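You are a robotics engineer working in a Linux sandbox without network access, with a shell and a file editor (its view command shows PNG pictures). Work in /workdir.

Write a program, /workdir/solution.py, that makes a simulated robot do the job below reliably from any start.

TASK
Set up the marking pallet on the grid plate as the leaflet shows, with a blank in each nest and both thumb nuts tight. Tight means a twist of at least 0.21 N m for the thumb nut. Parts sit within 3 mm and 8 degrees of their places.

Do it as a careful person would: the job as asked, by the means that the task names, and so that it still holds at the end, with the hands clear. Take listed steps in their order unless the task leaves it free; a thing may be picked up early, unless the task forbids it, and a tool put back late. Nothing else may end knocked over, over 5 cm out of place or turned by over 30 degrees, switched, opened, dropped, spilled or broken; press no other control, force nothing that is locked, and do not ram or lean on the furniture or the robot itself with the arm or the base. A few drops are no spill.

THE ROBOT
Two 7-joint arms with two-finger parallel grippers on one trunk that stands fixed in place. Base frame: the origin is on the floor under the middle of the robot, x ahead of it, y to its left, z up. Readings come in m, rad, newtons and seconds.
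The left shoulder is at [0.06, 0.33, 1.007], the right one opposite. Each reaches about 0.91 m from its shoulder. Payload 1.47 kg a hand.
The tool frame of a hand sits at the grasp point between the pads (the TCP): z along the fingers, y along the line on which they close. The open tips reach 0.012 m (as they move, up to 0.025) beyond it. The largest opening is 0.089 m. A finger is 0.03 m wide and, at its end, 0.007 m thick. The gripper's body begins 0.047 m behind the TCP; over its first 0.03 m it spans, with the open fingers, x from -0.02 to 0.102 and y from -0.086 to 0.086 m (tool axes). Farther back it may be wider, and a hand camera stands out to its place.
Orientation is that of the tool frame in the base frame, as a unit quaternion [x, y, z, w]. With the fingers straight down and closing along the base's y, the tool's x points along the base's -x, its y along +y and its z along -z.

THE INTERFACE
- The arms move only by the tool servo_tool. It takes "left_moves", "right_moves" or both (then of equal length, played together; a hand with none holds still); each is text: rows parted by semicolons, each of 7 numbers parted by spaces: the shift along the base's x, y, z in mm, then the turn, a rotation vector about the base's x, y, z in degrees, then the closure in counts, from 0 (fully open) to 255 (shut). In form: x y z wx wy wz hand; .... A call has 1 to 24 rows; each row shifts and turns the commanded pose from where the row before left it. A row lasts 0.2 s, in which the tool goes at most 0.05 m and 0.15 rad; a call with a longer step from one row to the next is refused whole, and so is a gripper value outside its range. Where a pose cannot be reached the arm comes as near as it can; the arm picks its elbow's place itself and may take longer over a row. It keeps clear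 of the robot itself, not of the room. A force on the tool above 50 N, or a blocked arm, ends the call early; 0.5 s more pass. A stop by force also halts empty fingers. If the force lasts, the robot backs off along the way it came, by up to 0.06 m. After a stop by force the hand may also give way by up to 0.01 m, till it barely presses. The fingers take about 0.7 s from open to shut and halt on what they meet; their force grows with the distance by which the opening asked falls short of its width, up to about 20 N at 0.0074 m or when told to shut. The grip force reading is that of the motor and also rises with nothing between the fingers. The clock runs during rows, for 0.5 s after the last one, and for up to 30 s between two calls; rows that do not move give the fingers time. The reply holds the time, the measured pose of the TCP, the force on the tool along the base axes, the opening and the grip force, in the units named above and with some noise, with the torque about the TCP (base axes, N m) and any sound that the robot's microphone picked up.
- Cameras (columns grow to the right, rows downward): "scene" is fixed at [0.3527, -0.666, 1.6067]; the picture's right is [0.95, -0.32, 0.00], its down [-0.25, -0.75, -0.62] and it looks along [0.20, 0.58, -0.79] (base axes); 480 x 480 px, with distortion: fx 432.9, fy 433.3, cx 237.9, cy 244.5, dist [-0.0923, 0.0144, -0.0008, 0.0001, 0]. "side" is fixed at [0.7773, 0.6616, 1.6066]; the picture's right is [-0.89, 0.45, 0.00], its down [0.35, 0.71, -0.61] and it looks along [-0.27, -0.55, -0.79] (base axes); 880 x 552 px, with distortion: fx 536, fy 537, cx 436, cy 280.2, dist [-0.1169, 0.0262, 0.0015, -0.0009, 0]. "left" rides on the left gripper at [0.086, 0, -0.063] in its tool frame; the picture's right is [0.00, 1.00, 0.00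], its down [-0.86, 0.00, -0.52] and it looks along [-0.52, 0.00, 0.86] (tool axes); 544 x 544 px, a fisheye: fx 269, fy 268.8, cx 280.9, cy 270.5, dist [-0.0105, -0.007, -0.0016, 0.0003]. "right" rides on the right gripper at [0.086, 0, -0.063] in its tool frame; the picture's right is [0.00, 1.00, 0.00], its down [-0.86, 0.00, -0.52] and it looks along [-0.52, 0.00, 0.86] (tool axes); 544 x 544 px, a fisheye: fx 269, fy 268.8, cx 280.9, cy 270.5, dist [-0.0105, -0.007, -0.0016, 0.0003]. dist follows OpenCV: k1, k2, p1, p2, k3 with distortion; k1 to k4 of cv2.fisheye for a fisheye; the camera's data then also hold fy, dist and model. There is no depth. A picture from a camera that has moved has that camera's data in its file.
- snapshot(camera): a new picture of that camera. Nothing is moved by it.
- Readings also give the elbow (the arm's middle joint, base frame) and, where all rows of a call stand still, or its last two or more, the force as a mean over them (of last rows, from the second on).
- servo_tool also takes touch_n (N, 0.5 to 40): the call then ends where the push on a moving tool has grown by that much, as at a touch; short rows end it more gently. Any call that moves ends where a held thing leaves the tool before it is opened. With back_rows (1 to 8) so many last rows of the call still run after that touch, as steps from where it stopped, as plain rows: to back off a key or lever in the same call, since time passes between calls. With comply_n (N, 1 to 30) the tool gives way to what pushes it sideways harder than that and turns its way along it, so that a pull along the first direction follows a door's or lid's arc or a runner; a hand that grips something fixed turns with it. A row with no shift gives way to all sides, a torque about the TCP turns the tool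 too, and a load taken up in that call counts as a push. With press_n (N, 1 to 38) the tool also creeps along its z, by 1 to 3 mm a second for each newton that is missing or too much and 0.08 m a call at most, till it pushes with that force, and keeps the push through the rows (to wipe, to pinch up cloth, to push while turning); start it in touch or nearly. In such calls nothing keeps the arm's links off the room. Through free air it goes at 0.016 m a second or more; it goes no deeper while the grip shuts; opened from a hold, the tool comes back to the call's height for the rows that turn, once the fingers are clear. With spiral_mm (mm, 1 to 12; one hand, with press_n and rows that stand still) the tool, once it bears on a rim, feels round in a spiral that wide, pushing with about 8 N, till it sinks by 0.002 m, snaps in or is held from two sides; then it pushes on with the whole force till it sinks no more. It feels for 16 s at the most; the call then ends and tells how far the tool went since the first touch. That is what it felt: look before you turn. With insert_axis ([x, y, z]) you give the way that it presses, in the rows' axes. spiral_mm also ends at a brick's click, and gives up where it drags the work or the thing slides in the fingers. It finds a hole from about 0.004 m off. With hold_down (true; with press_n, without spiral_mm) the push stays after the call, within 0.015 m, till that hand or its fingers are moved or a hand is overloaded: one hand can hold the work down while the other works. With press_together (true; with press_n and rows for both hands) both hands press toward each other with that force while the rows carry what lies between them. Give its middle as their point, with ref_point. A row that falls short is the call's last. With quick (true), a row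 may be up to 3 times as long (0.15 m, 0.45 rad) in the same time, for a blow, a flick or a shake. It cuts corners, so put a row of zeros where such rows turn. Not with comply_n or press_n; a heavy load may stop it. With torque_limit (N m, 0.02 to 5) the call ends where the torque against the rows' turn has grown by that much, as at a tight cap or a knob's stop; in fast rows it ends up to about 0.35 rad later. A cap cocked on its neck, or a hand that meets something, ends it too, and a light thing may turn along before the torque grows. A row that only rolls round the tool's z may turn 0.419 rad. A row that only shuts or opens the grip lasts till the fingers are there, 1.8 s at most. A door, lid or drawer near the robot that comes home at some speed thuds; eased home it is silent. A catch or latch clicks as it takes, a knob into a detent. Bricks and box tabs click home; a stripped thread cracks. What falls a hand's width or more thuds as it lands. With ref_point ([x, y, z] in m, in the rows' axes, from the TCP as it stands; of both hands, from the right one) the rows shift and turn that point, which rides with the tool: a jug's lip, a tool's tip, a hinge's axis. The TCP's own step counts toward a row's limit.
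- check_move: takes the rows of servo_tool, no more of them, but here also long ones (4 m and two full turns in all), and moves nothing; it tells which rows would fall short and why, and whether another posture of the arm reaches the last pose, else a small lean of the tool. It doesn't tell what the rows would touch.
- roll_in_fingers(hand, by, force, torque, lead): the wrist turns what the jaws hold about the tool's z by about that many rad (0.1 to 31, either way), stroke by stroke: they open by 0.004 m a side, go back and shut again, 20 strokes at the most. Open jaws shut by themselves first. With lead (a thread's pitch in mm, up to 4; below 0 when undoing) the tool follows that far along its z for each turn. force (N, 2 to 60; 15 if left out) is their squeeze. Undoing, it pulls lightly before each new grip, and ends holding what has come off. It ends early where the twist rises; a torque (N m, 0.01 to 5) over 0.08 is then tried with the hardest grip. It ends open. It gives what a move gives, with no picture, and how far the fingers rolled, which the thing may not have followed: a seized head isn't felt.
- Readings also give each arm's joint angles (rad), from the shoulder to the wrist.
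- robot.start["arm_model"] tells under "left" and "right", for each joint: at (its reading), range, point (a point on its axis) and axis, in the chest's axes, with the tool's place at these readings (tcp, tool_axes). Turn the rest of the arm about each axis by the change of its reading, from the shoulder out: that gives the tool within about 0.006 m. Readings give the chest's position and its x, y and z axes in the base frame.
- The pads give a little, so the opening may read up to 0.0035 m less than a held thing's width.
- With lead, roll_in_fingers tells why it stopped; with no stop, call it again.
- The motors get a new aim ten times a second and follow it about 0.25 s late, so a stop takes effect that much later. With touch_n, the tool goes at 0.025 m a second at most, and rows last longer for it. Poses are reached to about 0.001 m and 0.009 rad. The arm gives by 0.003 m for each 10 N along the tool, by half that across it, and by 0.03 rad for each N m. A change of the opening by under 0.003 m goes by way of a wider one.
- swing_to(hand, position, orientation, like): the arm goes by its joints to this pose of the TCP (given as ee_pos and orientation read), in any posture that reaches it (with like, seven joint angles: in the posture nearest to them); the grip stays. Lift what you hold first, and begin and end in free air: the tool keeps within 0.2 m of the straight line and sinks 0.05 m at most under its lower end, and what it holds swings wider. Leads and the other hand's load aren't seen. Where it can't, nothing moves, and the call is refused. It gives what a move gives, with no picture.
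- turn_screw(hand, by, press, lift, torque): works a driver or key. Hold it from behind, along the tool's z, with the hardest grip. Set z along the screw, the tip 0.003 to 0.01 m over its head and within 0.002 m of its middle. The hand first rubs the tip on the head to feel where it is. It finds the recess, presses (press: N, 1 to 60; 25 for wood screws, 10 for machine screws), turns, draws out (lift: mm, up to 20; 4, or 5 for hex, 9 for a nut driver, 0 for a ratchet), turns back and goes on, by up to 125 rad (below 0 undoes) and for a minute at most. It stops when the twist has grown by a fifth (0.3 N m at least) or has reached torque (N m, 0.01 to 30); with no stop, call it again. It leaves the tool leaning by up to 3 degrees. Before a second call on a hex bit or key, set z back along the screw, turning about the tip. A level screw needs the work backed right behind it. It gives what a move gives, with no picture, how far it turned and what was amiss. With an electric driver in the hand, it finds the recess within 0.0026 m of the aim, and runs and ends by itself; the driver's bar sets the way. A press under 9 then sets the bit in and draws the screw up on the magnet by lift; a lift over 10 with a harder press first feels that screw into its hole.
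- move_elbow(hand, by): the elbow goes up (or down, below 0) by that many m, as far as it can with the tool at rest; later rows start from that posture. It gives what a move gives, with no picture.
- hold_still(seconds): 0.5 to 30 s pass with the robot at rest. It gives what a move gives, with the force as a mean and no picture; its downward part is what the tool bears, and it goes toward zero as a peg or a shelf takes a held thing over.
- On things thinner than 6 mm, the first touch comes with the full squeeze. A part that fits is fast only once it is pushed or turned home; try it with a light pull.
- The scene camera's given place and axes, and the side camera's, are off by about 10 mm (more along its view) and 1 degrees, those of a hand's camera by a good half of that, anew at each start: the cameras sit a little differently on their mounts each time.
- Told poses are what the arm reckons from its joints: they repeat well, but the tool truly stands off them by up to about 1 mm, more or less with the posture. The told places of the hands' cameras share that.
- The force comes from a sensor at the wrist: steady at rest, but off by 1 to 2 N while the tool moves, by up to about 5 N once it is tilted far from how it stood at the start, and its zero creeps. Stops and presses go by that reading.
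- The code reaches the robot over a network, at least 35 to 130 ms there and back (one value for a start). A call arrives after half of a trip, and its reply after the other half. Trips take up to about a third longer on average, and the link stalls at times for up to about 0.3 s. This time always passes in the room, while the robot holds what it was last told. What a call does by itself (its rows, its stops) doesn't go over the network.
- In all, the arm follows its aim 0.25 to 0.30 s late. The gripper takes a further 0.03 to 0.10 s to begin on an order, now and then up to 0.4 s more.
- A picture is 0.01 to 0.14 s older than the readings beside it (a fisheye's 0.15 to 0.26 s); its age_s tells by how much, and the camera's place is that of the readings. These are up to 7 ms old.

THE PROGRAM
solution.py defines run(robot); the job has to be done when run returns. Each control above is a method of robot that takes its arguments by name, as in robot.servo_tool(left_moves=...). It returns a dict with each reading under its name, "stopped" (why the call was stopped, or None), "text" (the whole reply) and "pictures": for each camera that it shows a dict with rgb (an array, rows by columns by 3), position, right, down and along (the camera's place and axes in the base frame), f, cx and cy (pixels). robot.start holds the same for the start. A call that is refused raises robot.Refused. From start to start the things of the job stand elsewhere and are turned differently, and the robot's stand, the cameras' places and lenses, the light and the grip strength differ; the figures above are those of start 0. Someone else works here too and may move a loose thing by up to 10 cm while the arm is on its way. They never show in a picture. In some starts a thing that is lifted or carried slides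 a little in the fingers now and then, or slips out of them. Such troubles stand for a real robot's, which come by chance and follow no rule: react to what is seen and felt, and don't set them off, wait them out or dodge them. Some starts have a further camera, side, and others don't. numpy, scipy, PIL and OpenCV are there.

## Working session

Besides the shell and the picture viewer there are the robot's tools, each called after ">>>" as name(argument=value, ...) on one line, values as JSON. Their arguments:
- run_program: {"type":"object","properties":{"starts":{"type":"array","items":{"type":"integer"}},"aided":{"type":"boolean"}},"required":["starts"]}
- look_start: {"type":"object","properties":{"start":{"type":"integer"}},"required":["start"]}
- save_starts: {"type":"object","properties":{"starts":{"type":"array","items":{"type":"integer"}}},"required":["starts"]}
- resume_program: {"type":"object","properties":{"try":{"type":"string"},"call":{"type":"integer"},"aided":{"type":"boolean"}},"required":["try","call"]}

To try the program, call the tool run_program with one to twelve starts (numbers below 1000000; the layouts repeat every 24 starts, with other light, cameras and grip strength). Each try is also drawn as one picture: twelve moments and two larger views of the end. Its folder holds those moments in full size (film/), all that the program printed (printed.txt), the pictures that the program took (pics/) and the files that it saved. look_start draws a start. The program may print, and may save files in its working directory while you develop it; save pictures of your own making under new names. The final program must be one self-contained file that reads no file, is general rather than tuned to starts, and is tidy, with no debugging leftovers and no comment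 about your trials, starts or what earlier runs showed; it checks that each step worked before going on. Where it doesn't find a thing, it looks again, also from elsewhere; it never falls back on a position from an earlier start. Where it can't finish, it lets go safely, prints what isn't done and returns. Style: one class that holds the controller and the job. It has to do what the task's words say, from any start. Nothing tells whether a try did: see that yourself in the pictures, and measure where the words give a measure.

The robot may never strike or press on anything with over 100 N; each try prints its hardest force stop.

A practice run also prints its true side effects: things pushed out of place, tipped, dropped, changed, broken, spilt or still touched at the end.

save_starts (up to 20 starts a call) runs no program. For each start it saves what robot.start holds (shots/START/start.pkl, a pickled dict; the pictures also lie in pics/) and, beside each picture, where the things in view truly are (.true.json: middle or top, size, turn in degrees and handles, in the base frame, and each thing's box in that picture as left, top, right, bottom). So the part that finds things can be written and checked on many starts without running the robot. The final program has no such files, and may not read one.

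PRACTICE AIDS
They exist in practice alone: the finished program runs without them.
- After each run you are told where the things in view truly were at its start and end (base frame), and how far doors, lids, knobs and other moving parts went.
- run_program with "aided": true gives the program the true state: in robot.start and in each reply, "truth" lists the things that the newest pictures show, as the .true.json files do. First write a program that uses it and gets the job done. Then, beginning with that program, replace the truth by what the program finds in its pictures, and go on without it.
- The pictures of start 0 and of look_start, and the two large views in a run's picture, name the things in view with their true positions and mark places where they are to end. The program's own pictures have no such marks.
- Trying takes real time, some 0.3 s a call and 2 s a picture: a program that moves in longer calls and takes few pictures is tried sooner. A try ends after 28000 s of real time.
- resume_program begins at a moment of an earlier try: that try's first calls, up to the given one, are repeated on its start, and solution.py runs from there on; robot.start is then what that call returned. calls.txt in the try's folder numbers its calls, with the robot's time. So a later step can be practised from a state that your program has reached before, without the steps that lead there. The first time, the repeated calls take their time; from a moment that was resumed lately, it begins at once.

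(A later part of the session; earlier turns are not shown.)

```bash
cd /workdir; mkdir -p v; cat > mont.py <<'E'
import pickle,cv2,numpy as np,sys
def L(s): return pickle.load(open(f'shots/{s}/start.pkl','rb'))
for g in range(2):
    ims=[]
    for s in range(g*12,g*12+12):
        d=L(s); im=d['pictures']['scene']['rgb'][:,:,::-1].copy()
        cv2.putText(im,str(s),(5,20),0,0.8,(0,255,255),2); ims.append(im)
        print(s,[(k,v['rgb'].shape,v['f']) for k,v in d['pictures'].items()], d['left_ee_pos'],d['right_ee_pos'],d['chest position'])
    ims=[cv2.resize(i,(480,480)) for i in ims]
    cv2.imwrite(f'v/scene{g}.png',np.vstack([np.hstack(ims[i*4:i*4+4]) for i in range(3)]))
E
python3 mont.py; python3 - <<'E'
import json,glob
for s in range(24):
    T={}
    for f in glob.glob(f'/workdir/shots/{s}/pics/*.true.json'):
        for t in json.load(open(f))['things']:
            T[(t['name'],tuple(t['centre']))]=t
    print('==',s)
    print('; '.join(f"{t['name']} {t['centre']} {t['yaw']}" + ('' if 'pin' in t['name'] else str(t['size'])) for k,t in sorted(T.items())))
E
```

```text
0 [('scene', (480, 480, 3), 432.9), ('right', (544, 544, 3), 269.0), ('left', (544, 544, 3), 269.0), ('side', (552, 880, 3), 536.0)] [0.4297, 0.1703, 1.0524] [0.4217, -0.1905, 1.0548] [-0.0, -0.0001, 1.0071]
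1 [('scene', (480, 480, 3), 462.8), ('right', (544, 544, 3), 269.0), ('left', (544, 544, 3), 269.0), ('side', (552, 880, 3), 677.6)] [0.4517, 0.2168, 1.0831] [0.4384, -0.1482, 1.0146] [-0.0, 0.0, 1.007]
2 [('scene', (480, 480, 3), 444.7), ('right', (544, 544, 3), 269.0), ('left', (544, 544, 3), 269.0), ('side', (552, 880, 3), 670.0)] [0.4409, 0.1419, 1.0575] [0.4023, -0.2292, 1.0817] [-0.0001, 0.0, 1.0068]
3 [('scene', (480, 480, 3), 411.0), ('right', (544, 544, 3), 269.0), ('left', (544, 544, 3), 269.0), ('side', (552, 880, 3), 522.0)] [0.4777, 0.2388, 0.9942] [0.4232, -0.1877, 1.0245] [0.0, -0.0, 1.007]
4 [('scene', (480, 480, 3), 461.3), ('right', (544, 544, 3), 269.0), ('left', (544, 544, 3), 269.0), ('side', (552, 880, 3), 610.5)] [0.3804, 0.2642, 1.0912] [0.383, -0.0803, 1.077] [0.0, 0.0, 1.007]
5 [('scene', (480, 480, 3), 449.7), ('right', (544, 544, 3), 269.0), ('left', (544, 544, 3), 269.0), ('side', (552, 880, 3), 677.6)] [0.435, 0.1595, 1.0184] [0.4791, -0.2357, 1.01] [0.0002, 0.0001, 1.0069]
6 [('scene', (480, 480, 3), 410.1), ('right', (544, 544, 3), 269.0), ('left', (544, 544, 3), 269.0), ('side', (552, 880, 3), 550.0)] [0.4373, 0.1514, 1.0521] [0.4821, -0.1782, 0.9839] [-0.0, -0.0001, 1.0068]
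7 [('scene', (480, 480, 3), 583.2), ('right', (544, 544, 3), 269.0), ('left', (544, 544, 3), 269.0), ('side', (552, 880, 3), 532.0)] [0.4871, 0.2191, 1.0007] [0.4674, -0.6478, 1.001] [-0.0, 0.0002, 1.0068]
8 [('scene', (480, 480, 3), 499.7), ('right', (544, 544, 3), 269.0), ('left', (544, 544, 3), 269.0), ('side', (552, 880, 3), 536.7)] [0.4315, 0.1661, 1.0173] [0.4058, -0.2222, 1.0418] [-0.0001, -0.0001, 1.0071]
9 [('scene', (480, 480, 3), 457.9), ('right', (544, 544, 3), 269.0), ('left', (544, 544, 3), 269.0), ('side', (552, 880, 3), 677.6)] [0.4378, 0.1499, 1.0305] [0.5511, -0.2833, 0.9911] [-0.0001, -0.0, 1.007]
10 [('scene', (480, 480, 3), 571.8), ('right', (544, 544, 3), 269.0), ('left', (544, 544, 3), 269.0), ('side', (552, 880, 3), 677.6)] [0.4688, 0.2559, 1.0005] [0.4412, -0.1377, 1.0485] [-0.0001, -0.0001, 1.007]
11 [('scene', (480, 480, 3), 552.3), ('right', (544, 544, 3), 269.0), ('left', (544, 544, 3), 269.0), ('side', (552, 880, 3), 664.9)] [0.4208, 0.1925, 1.0576] [0.4263, -0.1803, 1.0407] [0.0001, 0.0001, 1.007]
12 [('scene', (480, 480, 3), 436.5), ('right', (544, 544, 3), 269.0), ('left', (544, 544, 3), 269.0), ('side', (552, 880, 3), 490.7)] [0.4248, 0.1843, 1.0237] [0.4361, -0.1563, 1.0456] [-0.0002, -0.0001, 1.0069]
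13 [('scene', (480, 480, 3), 476.1), ('right', (544, 544, 3), 269.0), ('left', (544, 544, 3), 269.0), ('side', (552, 880, 3), 577.5)] [0.3729, 0.1186, 1.074] [0.3604, -0.1528, 1.0902] [-0.0, -0.0002, 1.007]
14 [('scene', (480, 480, 3), 450.8), ('right', (544, 544, 3), 269.0), ('left', (544, 544, 3), 269.0), ('side', (552, 880, 3), 559.8)] [0.4925, 0.1853, 0.9822] [0.4398, -0.1447, 1.0214] [0.0, -0.0001, 1.0067]
15 [('scene', (480, 480, 3), 382.5), ('right', (544, 544, 3), 269.0), ('left', (544, 544, 3), 269.0), ('side', (552, 880, 3), 677.6)] [0.451, 0.1024, 1.0478] [0.4011, -0.2298, 1.0841] [0.0, -0.0, 1.007]
16 [('scene', (480, 480, 3), 466.1), ('right', (544, 544, 3), 269.0), ('left', (544, 544, 3), 269.0), ('side', (552, 880, 3), 670.1)] [0.6125, 0.2414, 0.9835] [0.5413, -0.2715, 1.0105] [0.0002, 0.0001, 1.0069]
17 [('scene', (480, 480, 3), 413.9), ('right', (544, 544, 3), 269.0), ('left', (544, 544, 3), 269.0), ('side', (552, 880, 3), 642.3)] [0.439, 0.1471, 1.02] [0.419, -0.1966, 1.0853] [-0.0001, 0.0, 1.007]
18 [('scene', (480, 480, 3), 465.8), ('right', (544, 544, 3), 269.0), ('left', (544, 544, 3), 269.0), ('side', (552, 880, 3), 546.3)] [0.4189, 0.1968, 1.0214] [0.3695, -0.1286, 1.0731] [0.0001, 0.0001, 1.0071]
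19 [('scene', (480, 480, 3), 492.4), ('right', (544, 544, 3), 269.0), ('left', (544, 544, 3), 269.0), ('side', (552, 880, 3), 655.3)] [0.431, 0.1689, 1.0596] [0.4222, -0.19, 1.0536] [-0.0, -0.0002, 1.0069]
20 [('scene', (480, 480, 3), 410.7), ('right', (544, 544, 3), 269.0), ('left', (544, 544, 3), 269.0), ('side', (552, 880, 3), 612.5)] [0.442, 0.1376, 1.058] [0.4007, -0.2313, 1.0537] [-0.0001, 0.0, 1.007]
21 [('scene', (480, 480, 3), 583.2), ('right', (544, 544, 3), 269.0), ('left', (544, 544, 3), 269.0), ('side', (552, 880, 3), 669.1)] [0.4473, 0.1195, 1.0495] [0.6155, -0.2462, 0.9873] [0.0001, 0.0001, 1.007]
22 [('scene', (480, 480, 3), 401.5), ('right', (544, 544, 3), 269.0), ('left', (544, 544, 3), 269.0), ('side', (552, 880, 3), 677.6)] [0.4086, 0.2176, 1.0585] [0.4356, -0.1571, 1.0459] [0.0002, -0.0, 1.0068]
23 [('scene', (480, 480, 3), 552.4), ('right', (544, 544, 3), 269.0), ('left', (544, 544, 3), 269.0), ('side', (552, 880, 3), 545.5)] [0.4239, 0.1847, 1.0122] [0.421, -0.1939, 1.0638] [-0.0, 0.0, 1.007]
== 0
camera target [0.686, -0.152, 0.753] -34.0[0.02, 0.02, 0.027]; camera target [0.858, -0.309, 0.753] -111.0[0.02, 0.02, 0.027]; cylinder cap [0.58, 0.379, 0.75] 55.0[0.036, 0.036, 0.02]; gland blank [0.588, 0.31, 0.75] 91.0[0.032, 0.037, 0.02]; grid plate [0.698, 0.04, 0.771] -90.0[0.29, 0.124, 0.061]; hexagon nest [0.752, 0.239, 0.747] -92.0[0.05, 0.104, 0.014]; locating pin [0.64, -0.231, 0.755] -162.0; locating pin [0.719, -0.379, 0.755] -43.0; locating pin [0.735, -0.282, 0.755] -116.0; locating pin [0.764, -0.152, 0.755] -127.0; locating pin [0.787, -0.228, 0.755] -30.0; locating pin [0.839, 0.068, 0.755] -94.0; marking mask [0.534, 0.095, 0.749] -93.0[0.284, 0.044, 0.018]; oblong nest [0.678, 0.402, 0.747] -52.0[0.05, 0.104, 0.014]; round nest [0.807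, 0.319, 0.747] -84.0[0.05, 0.104, 0.014]; spool cover [0.501, 0.436, 0.75] -5.0[0.028, 0.044, 0.02]
== 1
camera target [0.495, -0.276, 0.753] 45.0[0.02, 0.02, 0.027]; camera target [0.708, -0.161, 0.753] -36.0[0.02, 0.02, 0.027]; cylinder cap [0.635, 0.441, 0.75] 48.0[0.036, 0.036, 0.02]; gland blank [0.559, 0.45, 0.75] -46.0[0.032, 0.037, 0.02]; grid plate [0.612, 0.112, 0.771] 85.0[0.29, 0.124, 0.061]; hexagon nest [0.609, 0.353, 0.747] 66.0[0.05, 0.104, 0.014]; locating pin [0.434, -0.209, 0.755] 69.0; locating pin [0.463, -0.077, 0.755] -24.0; locating pin [0.507, -0.04, 0.755] -16.0; locating pin [0.625, -0.129, 0.755] 151.0; locating pin [0.632, -0.283, 0.755] -37.0; locating pin [0.769, -0.127, 0.755] -47.0; marking mask [0.465, 0.227, 0.749] 97.0[0.284, 0.044, 0.018]; oblong nest [0.835, 0.537, 0.747] -115.0[0.05, 0.104, 0.014]; round nest [0.756, 0.429, 0.747] -107.0[0.05, 0.104, 0.014]; spool cover [0.469, 0.425, 0.75] 52.0[0.028, 0.044, 0.02]
== 2
camera target [0.553, -0.135, 0.753] -28.0[0.02, 0.02, 0.027]; camera target [0.565, -0.223, 0.753] 113.0[0.02, 0.02, 0.027]; cylinder cap [0.738, 0.375, 0.75] 126.0[0.036, 0.036, 0.02]; gland blank [0.728, 0.284, 0.75] 113.0[0.032, 0.037, 0.02]; grid plate [0.643, 0.097, 0.771] -89.0[0.29, 0.124, 0.061]; hexagon nest [0.77, 0.171, 0.747] 13.0[0.05, 0.104, 0.014]; locating pin [0.564, -0.085, 0.755] 56.0; locating pin [0.575, -0.272, 0.755] 19.0; locating pin [0.588, -0.2, 0.755] -166.0; locating pin [0.684, -0.153, 0.755] -25.0; locating pin [0.762, -0.023, 0.755] 118.0; locating pin [0.83, -0.227, 0.755] -173.0; marking mask [0.524, 0.103, 0.749] -89.0[0.284, 0.044, 0.018]; oblong nest [0.585, 0.451, 0.747] 82.0[0.05, 0.104, 0.014]; round nest [0.546, 0.345, 0.747] -176.0[0.05, 0.104, 0.014]; spool cover [0.448, 0.359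, 0.75] 129.0[0.028, 0.044, 0.02]
== 3
camera target [0.278, -0.059, 0.753] -49.0[0.02, 0.02, 0.027]; camera target [0.513, -0.275, 0.753] -26.0[0.02, 0.02, 0.027]; cylinder cap [0.304, 0.393, 0.75] -68.0[0.036, 0.036, 0.02]; gland blank [0.477, 0.368, 0.75] 152.0[0.032, 0.037, 0.02]; grid plate [0.524, 0.05, 0.771] 116.0[0.29, 0.124, 0.061]; hexagon nest [0.387, 0.471, 0.747] 9.0[0.05, 0.104, 0.014]; locating pin [0.274, -0.204, 0.755] -158.0; locating pin [0.293, -0.017, 0.755] -54.0; locating pin [0.297, -0.132, 0.755] 36.0; locating pin [0.432, -0.254, 0.755] -134.0; locating pin [0.459, -0.208, 0.755] 26.0; locating pin [0.641, -0.149, 0.755] 10.0; marking mask [0.351, 0.053, 0.749] -93.0[0.284, 0.044, 0.018]; oblong nest [0.493, 0.502, 0.747] 113.0[0.05, 0.104, 0.014]; round nest [0.588, 0.359, 0.747] 58.0[0.05, 0.104, 0.014]; spool cover [0.719, 0.389, 0.75] -156.0[0.028, 0.044, 0.02]
== 4
camera target [0.498, 0.013, 0.753] -25.0[0.02, 0.02, 0.027]; camera target [0.62, -0.185, 0.753] 146.0[0.02, 0.02, 0.027]; cylinder cap [0.561, 0.595, 0.75] 148.0[0.036, 0.036, 0.02]; gland blank [0.529, 0.407, 0.75] -156.0[0.032, 0.037, 0.02]; grid plate [0.662, 0.188, 0.771] -90.0[0.29, 0.124, 0.061]; hexagon nest [0.776, 0.418, 0.747] 90.0[0.05, 0.104, 0.014]; locating pin [0.539, 0.205, 0.755] -61.0; locating pin [0.552, 0.108, 0.755] -152.0; locating pin [0.592, 0.004, 0.755] -48.0; locating pin [0.623, -0.114, 0.755] 142.0; locating pin [0.659, -0.189, 0.755] 91.0; locating pin [0.729, -0.16, 0.755] 56.0; marking mask [0.474, 0.196, 0.749] 93.0[0.284, 0.044, 0.018]; oblong nest [0.513, 0.507, 0.747] -102.0[0.05, 0.104, 0.014]; round nest [0.643, 0.489, 0.747] -87.0[0.05, 0.104, 0.014]; spool cover [0.727, 0.561, 0.75] 166.0[0.028, 0.044, 0.02]
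== 5
camera target [0.423, -0.019, 0.753] 173.0[0.02, 0.02, 0.027]; camera target [0.669, -0.167, 0.753] -13.0[0.02, 0.02, 0.027]; cylinder cap [0.538, 0.299, 0.75] 165.0[0.036, 0.036, 0.02]; gland blank [0.58, 0.392, 0.75] -139.0[0.032, 0.037, 0.02]; grid plate [0.607, 0.021, 0.771] -85.0[0.29, 0.124, 0.061]; hexagon nest [0.744, 0.247, 0.747] -61.0[0.05, 0.104, 0.014]; locating pin [0.469, -0.409, 0.755] 27.0; locating pin [0.5, -0.157, 0.755] -92.0; locating pin [0.556, -0.409, 0.755] 93.0; locating pin [0.576, -0.165, 0.755] 32.0; locating pin [0.59, -0.349, 0.755] 43.0; locating pin [0.69, -0.377, 0.755] -9.0; marking mask [0.486, 0.023, 0.749] -90.0[0.284, 0.044, 0.018]; oblong nest [0.774, 0.428, 0.747] -10.0[0.05, 0.104, 0.014]; round nest [0.762, 0.089, 0.747] 176.0[0.05, 0.104, 0.014]; spool cover [0.605, 0.275, 0.75] -37.0[0.028, 0.044, 0.02]
== 6
camera target [0.568, -0.403, 0.753] 131.0[0.02, 0.02, 0.027]; camera target [0.669, -0.164, 0.753] -67.0[0.02, 0.02, 0.027]; cylinder cap [0.469, 0.229, 0.75] -51.0[0.036, 0.036, 0.02]; gland blank [0.396, 0.444, 0.75] 68.0[0.032, 0.037, 0.02]; grid plate [0.592, 0.027, 0.771] -88.0[0.29, 0.124, 0.061]; hexagon nest [0.71, 0.035, 0.747] 3.0[0.05, 0.104, 0.014]; locating pin [0.372, 0.029, 0.755] 26.0; locating pin [0.387, -0.207, 0.755] 157.0; locating pin [0.431, -0.131, 0.755] -103.0; locating pin [0.499, -0.129, 0.755] 52.0; locating pin [0.688, -0.128, 0.755] -48.0; locating pin [0.693, -0.05, 0.755] -163.0; marking mask [0.432, 0.037, 0.749] -95.0[0.284, 0.044, 0.018]; oblong nest [0.598, 0.275, 0.747] -116.0[0.05, 0.104, 0.014]; round nest [0.755, 0.348, 0.747] -162.0[0.05, 0.104, 0.014]; spool cover [0.481, 0.402, 0.75] 56.0[0.028, 0.044, 0.02]
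== 7
camera target [0.667, -0.145, 0.753] -127.0[0.02, 0.02, 0.027]; camera target [0.724, -0.09, 0.753] 75.0[0.02, 0.02, 0.027]; cylinder cap [0.505, 0.481, 0.75] -157.0[0.036, 0.036, 0.02]; gland blank [0.487, 0.297, 0.75] 110.0[0.032, 0.037, 0.02]; grid plate [0.645, 0.131, 0.771] -86.0[0.29, 0.124, 0.061]; hexagon nest [0.662, 0.347, 0.747] 71.0[0.05, 0.104, 0.014]; locating pin [0.516, -0.347, 0.755] 83.0; locating pin [0.614, -0.041, 0.755] 88.0; locating pin [0.63, -0.133, 0.755] -116.0; locating pin [0.711, -0.213, 0.755] -80.0; locating pin [0.718, -0.135, 0.755] -53.0; locating pin [0.788, -0.167, 0.755] 107.0; marking mask [0.464, 0.069, 0.749] -85.0[0.284, 0.044, 0.018]; oblong nest [0.608, 0.464, 0.747] 1.0[0.05, 0.104, 0.014]; round nest [0.793, 0.376, 0.747] -7.0[0.05, 0.104, 0.014]; spool cover [0.495, 0.365, 0.75] -111.0[0.028, 0.044, 0.02]
== 8
camera target [0.437, -0.069, 0.753] 117.0[0.02, 0.02, 0.027]; camera target [0.443, -0.135, 0.753] 47.0[0.02, 0.02, 0.027]; cylinder cap [0.459, 0.453, 0.75] 46.0[0.036, 0.036, 0.02]; gland blank [0.773, 0.29, 0.75] 167.0[0.032, 0.037, 0.02]; grid plate [0.696, 0.034, 0.771] -86.0[0.29, 0.124, 0.061]; hexagon nest [0.87, 0.361, 0.747] -166.0[0.05, 0.104, 0.014]; locating pin [0.516, -0.152, 0.755] 75.0; locating pin [0.549, -0.408, 0.755] -81.0; locating pin [0.635, -0.24, 0.755] 61.0; locating pin [0.702, -0.189, 0.755] 42.0; locating pin [0.715, -0.278, 0.755] -126.0; locating pin [0.726, -0.315, 0.755] 162.0; marking mask [0.504, 0.05, 0.749] -94.0[0.284, 0.044, 0.018]; oblong nest [0.714, 0.415, 0.747] -112.0[0.05, 0.104, 0.014]; round nest [0.595, 0.289, 0.747] -65.0[0.05, 0.104, 0.014]; spool cover [0.482, 0.257, 0.75] 29.0[0.028, 0.044, 0.02]
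== 9
camera target [0.505, -0.186, 0.753] 178.0[0.02, 0.02, 0.027]; camera target [0.532, -0.449, 0.753] -173.0[0.02, 0.02, 0.027]; cylinder cap [0.496, 0.206, 0.75] 90.0[0.036, 0.036, 0.02]; gland blank [0.624, 0.268, 0.75] -142.0[0.032, 0.037, 0.02]; grid plate [0.668, -0.041, 0.771] -90.0[0.29, 0.124, 0.061]; hexagon nest [0.751, 0.266, 0.747] -82.0[0.05, 0.104, 0.014]; locating pin [0.565, -0.443, 0.755] -32.0; locating pin [0.626, -0.392, 0.755] -155.0; locating pin [0.656, -0.294, 0.755] 114.0; locating pin [0.761, -0.121, 0.755] -150.0; locating pin [0.769, -0.036, 0.755] 75.0; locating pin [0.792, -0.103, 0.755] 178.0; marking mask [0.525, -0.007, 0.749] 95.0[0.284, 0.044, 0.018]; oblong nest [0.735, 0.378, 0.747] 41.0[0.05, 0.104, 0.014]; round nest [0.606, 0.389, 0.747] 90.0[0.05, 0.104, 0.014]; spool cover [0.618, 0.154, 0.75] -104.0[0.028, 0.044, 0.02]
== 10
camera target [0.437, 0.049, 0.753] 146.0[0.02, 0.02, 0.027]; camera target [0.628, -0.028, 0.753] 10.0[0.02, 0.02, 0.027]; cylinder cap [0.687, 0.505, 0.75] -18.0[0.036, 0.036, 0.02]; gland blank [0.561, 0.593, 0.75] -35.0[0.032, 0.037, 0.02]; grid plate [0.659, 0.205, 0.771] -92.0[0.29, 0.124, 0.061]; hexagon nest [0.616, 0.412, 0.747] -91.0[0.05, 0.104, 0.014]; locating pin [0.432, 0.126, 0.755] 50.0; locating pin [0.449, 0.084, 0.755] -108.0; locating pin [0.582, -0.179, 0.755] 126.0; locating pin [0.587, -0.11, 0.755] -165.0; locating pin [0.708, 0.022, 0.755] -123.0; locating pin [0.795, -0.177, 0.755] 48.0; marking mask [0.524, 0.138, 0.749] -102.0[0.284, 0.044, 0.018]; oblong nest [0.86, 0.517, 0.747] 35.0[0.05, 0.104, 0.014]; round nest [0.779, 0.275, 0.747] -14.0[0.05, 0.104, 0.014]; spool cover [0.489, 0.402, 0.75] -134.0[0.028, 0.044, 0.02]
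== 11
camera target [0.607, -0.362, 0.753] 137.0[0.02, 0.02, 0.027]; camera target [0.696, -0.132, 0.753] 178.0[0.02, 0.02, 0.027]; cylinder cap [0.872, 0.368, 0.75] 51.0[0.036, 0.036, 0.02]; gland blank [0.742, 0.362, 0.75] 35.0[0.032, 0.037, 0.02]; grid plate [0.672, 0.127, 0.771] -89.0[0.29, 0.124, 0.061]; hexagon nest [0.85, 0.473, 0.747] -47.0[0.05, 0.104, 0.014]; locating pin [0.55, -0.37, 0.755] -95.0; locating pin [0.561, -0.033, 0.755] 24.0; locating pin [0.657, -0.345, 0.755] 55.0; locating pin [0.734, -0.294, 0.755] -99.0; locating pin [0.814, 0.032, 0.755] -125.0; locating pin [0.916, -0.176, 0.755] 99.0; marking mask [0.546, 0.15, 0.749] -88.0[0.284, 0.044, 0.018]; oblong nest [0.693, 0.487, 0.747] -106.0[0.05, 0.104, 0.014]; round nest [0.508, 0.373, 0.747] -161.0[0.05, 0.104, 0.014]; spool cover [0.593, 0.448, 0.75] -4.0[0.028, 0.044, 0.02]
== 12
camera target [0.528, -0.306, 0.753] -108.0[0.02, 0.02, 0.027]; camera target [0.707, -0.175, 0.753] -130.0[0.02, 0.02, 0.027]; cylinder cap [0.543, 0.343, 0.75] 37.0[0.036, 0.036, 0.02]; gland blank [0.621, 0.292, 0.75] -154.0[0.032, 0.037, 0.02]; grid plate [0.639, 0.095, 0.771] -90.0[0.29, 0.124, 0.061]; hexagon nest [0.765, 0.213, 0.747] -17.0[0.05, 0.104, 0.014]; locating pin [0.434, 0.142, 0.755] -82.0; locating pin [0.54, -0.09, 0.755] -173.0; locating pin [0.593, -0.089, 0.755] 171.0; locating pin [0.732, 0.132, 0.755] -132.0; locating pin [0.755, -0.131, 0.755] 110.0; locating pin [0.79, -0.222, 0.755] -144.0; marking mask [0.513, 0.153, 0.749] -83.0[0.284, 0.044, 0.018]; oblong nest [0.592, 0.441, 0.747] -121.0[0.05, 0.104, 0.014]; round nest [0.73, 0.365, 0.747] 79.0[0.05, 0.104, 0.014]; spool cover [0.472, 0.396, 0.75] -36.0[0.028, 0.044, 0.02]
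== 13
camera target [0.667, -0.21, 0.753] -119.0[0.02, 0.02, 0.027]; camera target [0.739, -0.198, 0.753] 86.0[0.02, 0.02, 0.027]; cylinder cap [0.467, 0.206, 0.75] 159.0[0.036, 0.036, 0.02]; gland blank [0.524, 0.25, 0.75] 172.0[0.032, 0.037, 0.02]; grid plate [0.648, -0.01, 0.771] -90.0[0.29, 0.124, 0.061]; hexagon nest [0.775, 0.165, 0.747] 2.0[0.05, 0.104, 0.014]; locating pin [0.448, -0.076, 0.755] -48.0; locating pin [0.612, -0.266, 0.755] -136.0; locating pin [0.624, -0.2, 0.755] -36.0; locating pin [0.651, -0.281, 0.755] -95.0; locating pin [0.703, -0.193, 0.755] -121.0; locating pin [0.774, -0.192, 0.755] -80.0; marking mask [0.513, -0.012, 0.749] -92.0[0.284, 0.044, 0.018]; oblong nest [0.529, 0.349, 0.747] 69.0[0.05, 0.104, 0.014]; round nest [0.648, 0.254, 0.747] -23.0[0.05, 0.104, 0.014]; spool cover [0.731, 0.33, 0.75] 101.0[0.028, 0.044, 0.02]
== 14
camera target [0.58, -0.228, 0.753] 117.0[0.02, 0.02, 0.027]; camera target [0.62, -0.151, 0.753] -176.0[0.02, 0.02, 0.027]; cylinder cap [0.572, 0.534, 0.75] -140.0[0.036, 0.036, 0.02]; gland blank [0.706, 0.526, 0.75] -178.0[0.032, 0.037, 0.02]; grid plate [0.648, 0.14, 0.771] -90.0[0.29, 0.124, 0.061]; hexagon nest [0.569, 0.403, 0.747] 1.0[0.05, 0.104, 0.014]; locating pin [0.435, -0.209, 0.755] 112.0; locating pin [0.449, -0.021, 0.755] -69.0; locating pin [0.504, -0.27, 0.755] 13.0; locating pin [0.535, -0.013, 0.755] 43.0; locating pin [0.578, -0.088, 0.755] -84.0; locating pin [0.657, -0.102, 0.755] -69.0; marking mask [0.474, 0.195, 0.749] -94.0[0.284, 0.044, 0.018]; oblong nest [0.484, 0.472, 0.747] -21.0[0.05, 0.104, 0.014]; round nest [0.669, 0.386, 0.747] -80.0[0.05, 0.104, 0.014]; spool cover [0.772, 0.291, 0.75] -15.0[0.028, 0.044, 0.02]
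== 15
camera target [0.626, -0.171, 0.753] -114.0[0.02, 0.02, 0.027]; camera target [0.904, -0.301, 0.753] -41.0[0.02, 0.02, 0.027]; cylinder cap [0.742, 0.25, 0.75] -18.0[0.036, 0.036, 0.02]; gland blank [0.461, 0.424, 0.75] -176.0[0.032, 0.037, 0.02]; grid plate [0.635, 0.042, 0.771] -87.0[0.29, 0.124, 0.061]; hexagon nest [0.565, 0.267, 0.747] 48.0[0.05, 0.104, 0.014]; locating pin [0.441, 0.024, 0.755] 42.0; locating pin [0.514, -0.361, 0.755] 172.0; locating pin [0.57, -0.179, 0.755] -28.0; locating pin [0.61, -0.319, 0.755] 125.0; locating pin [0.64, -0.28, 0.755] -40.0; locating pin [0.667, -0.159, 0.755] 73.0; marking mask [0.497, 0.048, 0.749] -87.0[0.284, 0.044, 0.018]; oblong nest [0.734, 0.386, 0.747] 13.0[0.05, 0.104, 0.014]; round nest [0.583, 0.402, 0.747] -68.0[0.05, 0.104, 0.014]; spool cover [0.748, 0.08, 0.75] -61.0[0.028, 0.044, 0.02]
== 16
camera target [0.589, -0.158, 0.753] -88.0[0.02, 0.02, 0.027]; camera target [0.671, -0.2, 0.753] 74.0[0.02, 0.02, 0.027]; cylinder cap [0.653, 0.456, 0.75] 99.0[0.036, 0.036, 0.02]; gland blank [0.437, 0.446, 0.75] -139.0[0.032, 0.037, 0.02]; grid plate [0.665, 0.06, 0.771] -92.0[0.29, 0.124, 0.061]; hexagon nest [0.531, 0.373, 0.747] 89.0[0.05, 0.104, 0.014]; locating pin [0.448, 0.154, 0.755] 11.0; locating pin [0.628, -0.188, 0.755] 135.0; locating pin [0.635, -0.252, 0.755] 18.0; locating pin [0.702, -0.142, 0.755] -165.0; locating pin [0.713, -0.293, 0.755] 135.0; locating pin [0.725, -0.197, 0.755] 94.0; marking mask [0.52, 0.139, 0.749] 84.0[0.284, 0.044, 0.018]; oblong nest [0.834, 0.411, 0.747] 77.0[0.05, 0.104, 0.014]; round nest [0.634, 0.272, 0.747] -102.0[0.05, 0.104, 0.014]; spool cover [0.746, 0.333, 0.75] 122.0[0.028, 0.044, 0.02]
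== 17
camera target [0.578, -0.263, 0.753] 100.0[0.02, 0.02, 0.027]; camera target [0.679, -0.16, 0.753] 10.0[0.02, 0.02, 0.027]; cylinder cap [0.536, 0.272, 0.75] 157.0[0.036, 0.036, 0.02]; gland blank [0.534, 0.476, 0.75] 164.0[0.032, 0.037, 0.02]; grid plate [0.651, 0.139, 0.771] -90.0[0.29, 0.124, 0.061]; hexagon nest [0.775, 0.156, 0.747] 8.0[0.05, 0.104, 0.014]; locating pin [0.457, -0.069, 0.755] 144.0; locating pin [0.569, -0.343, 0.755] -142.0; locating pin [0.599, -0.099, 0.755] 97.0; locating pin [0.656, -0.218, 0.755] 168.0; locating pin [0.704, -0.23, 0.755] 1.0; locating pin [0.708, -0.196, 0.755] -4.0; marking mask [0.524, 0.052, 0.749] -84.0[0.284, 0.044, 0.018]; oblong nest [0.747, 0.475, 0.747] -80.0[0.05, 0.104, 0.014]; round nest [0.681, 0.378, 0.747] -65.0[0.05, 0.104, 0.014]; spool cover [0.477, 0.288, 0.75] -11.0[0.028, 0.044, 0.02]
== 18
camera target [0.436, -0.116, 0.753] 168.0[0.02, 0.02, 0.027]; camera target [0.598, -0.107, 0.753] -43.0[0.02, 0.02, 0.027]; cylinder cap [0.449, 0.31, 0.75] 113.0[0.036, 0.036, 0.02]; gland blank [0.786, 0.5, 0.75] 139.0[0.032, 0.037, 0.02]; grid plate [0.685, 0.144, 0.771] -92.0[0.29, 0.124, 0.061]; hexagon nest [0.825, 0.339, 0.747] 96.0[0.05, 0.104, 0.014]; locating pin [0.514, -0.305, 0.755] -22.0; locating pin [0.558, 0.021, 0.755] -112.0; locating pin [0.581, -0.182, 0.755] 103.0; locating pin [0.59, -0.272, 0.755] -166.0; locating pin [0.644, -0.167, 0.755] 150.0; locating pin [0.687, -0.309, 0.755] -132.0; marking mask [0.498, 0.092, 0.749] -92.0[0.284, 0.044, 0.018]; oblong nest [0.479, 0.431, 0.747] -105.0[0.05, 0.104, 0.014]; round nest [0.64, 0.403, 0.747] -73.0[0.05, 0.104, 0.014]; spool cover [0.515, 0.328, 0.75] -156.0[0.028, 0.044, 0.02]
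== 19
camera target [0.557, -0.244, 0.753] -164.0[0.02, 0.02, 0.027]; camera target [0.768, -0.092, 0.753] -84.0[0.02, 0.02, 0.027]; cylinder cap [0.471, 0.208, 0.75] 89.0[0.036, 0.036, 0.02]; gland blank [0.581, 0.475, 0.75] 60.0[0.032, 0.037, 0.02]; grid plate [0.512, 0.063, 0.771] 10.0[0.29, 0.124, 0.061]; hexagon nest [0.568, 0.259, 0.747] 69.0[0.05, 0.104, 0.014]; locating pin [0.409, -0.334, 0.755] 175.0; locating pin [0.518, -0.132, 0.755] -161.0; locating pin [0.566, -0.194, 0.755] -133.0; locating pin [0.567, -0.096, 0.755] 89.0; locating pin [0.689, -0.003, 0.755] 131.0; locating pin [0.694, -0.039, 0.755] -30.0; marking mask [0.406, 0.327, 0.749] 93.0[0.284, 0.044, 0.018]; oblong nest [0.699, 0.495, 0.747] 3.0[0.05, 0.104, 0.014]; round nest [0.556, 0.375, 0.747] 96.0[0.05, 0.104, 0.014]; spool cover [0.702, 0.373, 0.75] -176.0[0.028, 0.044, 0.02]
== 20
camera target [0.427, 0.075, 0.753] 79.0[0.02, 0.02, 0.027]; camera target [0.729, -0.39, 0.753] 21.0[0.02, 0.02, 0.027]; cylinder cap [0.477, 0.277, 0.75] 178.0[0.036, 0.036, 0.02]; gland blank [0.569, 0.23, 0.75] 90.0[0.032, 0.037, 0.02]; grid plate [0.622, 0.001, 0.771] -93.0[0.29, 0.124, 0.061]; hexagon nest [0.774, 0.196, 0.747] -175.0[0.05, 0.104, 0.014]; locating pin [0.473, -0.183, 0.755] -156.0; locating pin [0.507, -0.202, 0.755] -151.0; locating pin [0.562, -0.197, 0.755] -53.0; locating pin [0.585, -0.235, 0.755] 159.0; locating pin [0.69, -0.345, 0.755] 103.0; locating pin [0.745, -0.212, 0.755] -158.0; marking mask [0.493, -0.01, 0.749] -90.0[0.284, 0.044, 0.018]; oblong nest [0.644, 0.384, 0.747] 37.0[0.05, 0.104, 0.014]; round nest [0.649, 0.255, 0.747] 15.0[0.05, 0.104, 0.014]; spool cover [0.505, 0.202, 0.75] -107.0[0.028, 0.044, 0.02]
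== 21
camera target [0.612, -0.274, 0.753] -10.0[0.02, 0.02, 0.027]; camera target [0.664, -0.24, 0.753] 124.0[0.02, 0.02, 0.027]; cylinder cap [0.538, 0.42, 0.75] 9.0[0.036, 0.036, 0.02]; gland blank [0.43, 0.415, 0.75] -102.0[0.032, 0.037, 0.02]; grid plate [0.608, 0.04, 0.771] -88.0[0.29, 0.124, 0.061]; hexagon nest [0.595, 0.288, 0.747] -78.0[0.05, 0.104, 0.014]; locating pin [0.45, -0.134, 0.755] -168.0; locating pin [0.51, -0.089, 0.755] -112.0; locating pin [0.538, -0.333, 0.755] 161.0; locating pin [0.586, -0.387, 0.755] 32.0; locating pin [0.607, -0.14, 0.755] 160.0; locating pin [0.73, -0.263, 0.755] 97.0; marking mask [0.417, 0.069, 0.749] 97.0[0.284, 0.044, 0.018]; oblong nest [0.66, 0.414, 0.747] 74.0[0.05, 0.104, 0.014]; round nest [0.46, 0.331, 0.747] 104.0[0.05, 0.104, 0.014]; spool cover [0.748, 0.289, 0.75] 47.0[0.028, 0.044, 0.02]
== 22
camera target [0.669, -0.079, 0.753] 178.0[0.02, 0.02, 0.027]; camera target [0.876, -0.178, 0.753] 141.0[0.02, 0.02, 0.027]; cylinder cap [0.523, 0.327, 0.75] 62.0[0.036, 0.036, 0.02]; gland blank [0.612, 0.184, 0.75] -2.0[0.032, 0.037, 0.02]; grid plate [0.739, 0.108, 0.771] -85.0[0.29, 0.124, 0.061]; hexagon nest [0.754, 0.338, 0.747] -52.0[0.05, 0.104, 0.014]; locating pin [0.489, -0.141, 0.755] 83.0; locating pin [0.566, -0.31, 0.755] 151.0; locating pin [0.58, -0.079, 0.755] -32.0; locating pin [0.615, 0.115, 0.755] 173.0; locating pin [0.643, 0.039, 0.755] 140.0; locating pin [0.728, -0.231, 0.755] -52.0; marking mask [0.543, 0.09, 0.749] -90.0[0.284, 0.044, 0.018]; oblong nest [0.753, 0.442, 0.747] 81.0[0.05, 0.104, 0.014]; round nest [0.611, 0.343, 0.747] 162.0[0.05, 0.104, 0.014]; spool cover [0.593, 0.507, 0.75] 72.0[0.028, 0.044, 0.02]
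== 23
camera target [0.545, -0.338, 0.753] 104.0[0.02, 0.02, 0.027]; camera target [0.581, -0.298, 0.753] -21.0[0.02, 0.02, 0.027]; cylinder cap [0.782, 0.385, 0.75] -45.0[0.036, 0.036, 0.02]; gland blank [0.628, 0.486, 0.75] 109.0[0.032, 0.037, 0.02]; grid plate [0.687, 0.073, 0.771] -88.0[0.29, 0.124, 0.061]; hexagon nest [0.592, 0.344, 0.747] 71.0[0.05, 0.104, 0.014]; locating pin [0.483, 0.137, 0.755] 160.0; locating pin [0.576, -0.258, 0.755] 161.0; locating pin [0.59, -0.36, 0.755] 103.0; locating pin [0.754, -0.292, 0.755] 98.0; locating pin [0.814, 0.056, 0.755] 74.0; locating pin [0.82, -0.225, 0.755] 114.0; marking mask [0.543, 0.069, 0.749] -92.0[0.284, 0.044, 0.018]; oblong nest [0.825, 0.471, 0.747] -95.0[0.05, 0.104, 0.014]; round nest [0.704, 0.338, 0.747] -165.0[0.05, 0.104, 0.014]; spool cover [0.511, 0.432, 0.75] -114.0[0.028, 0.044, 0.02]
```

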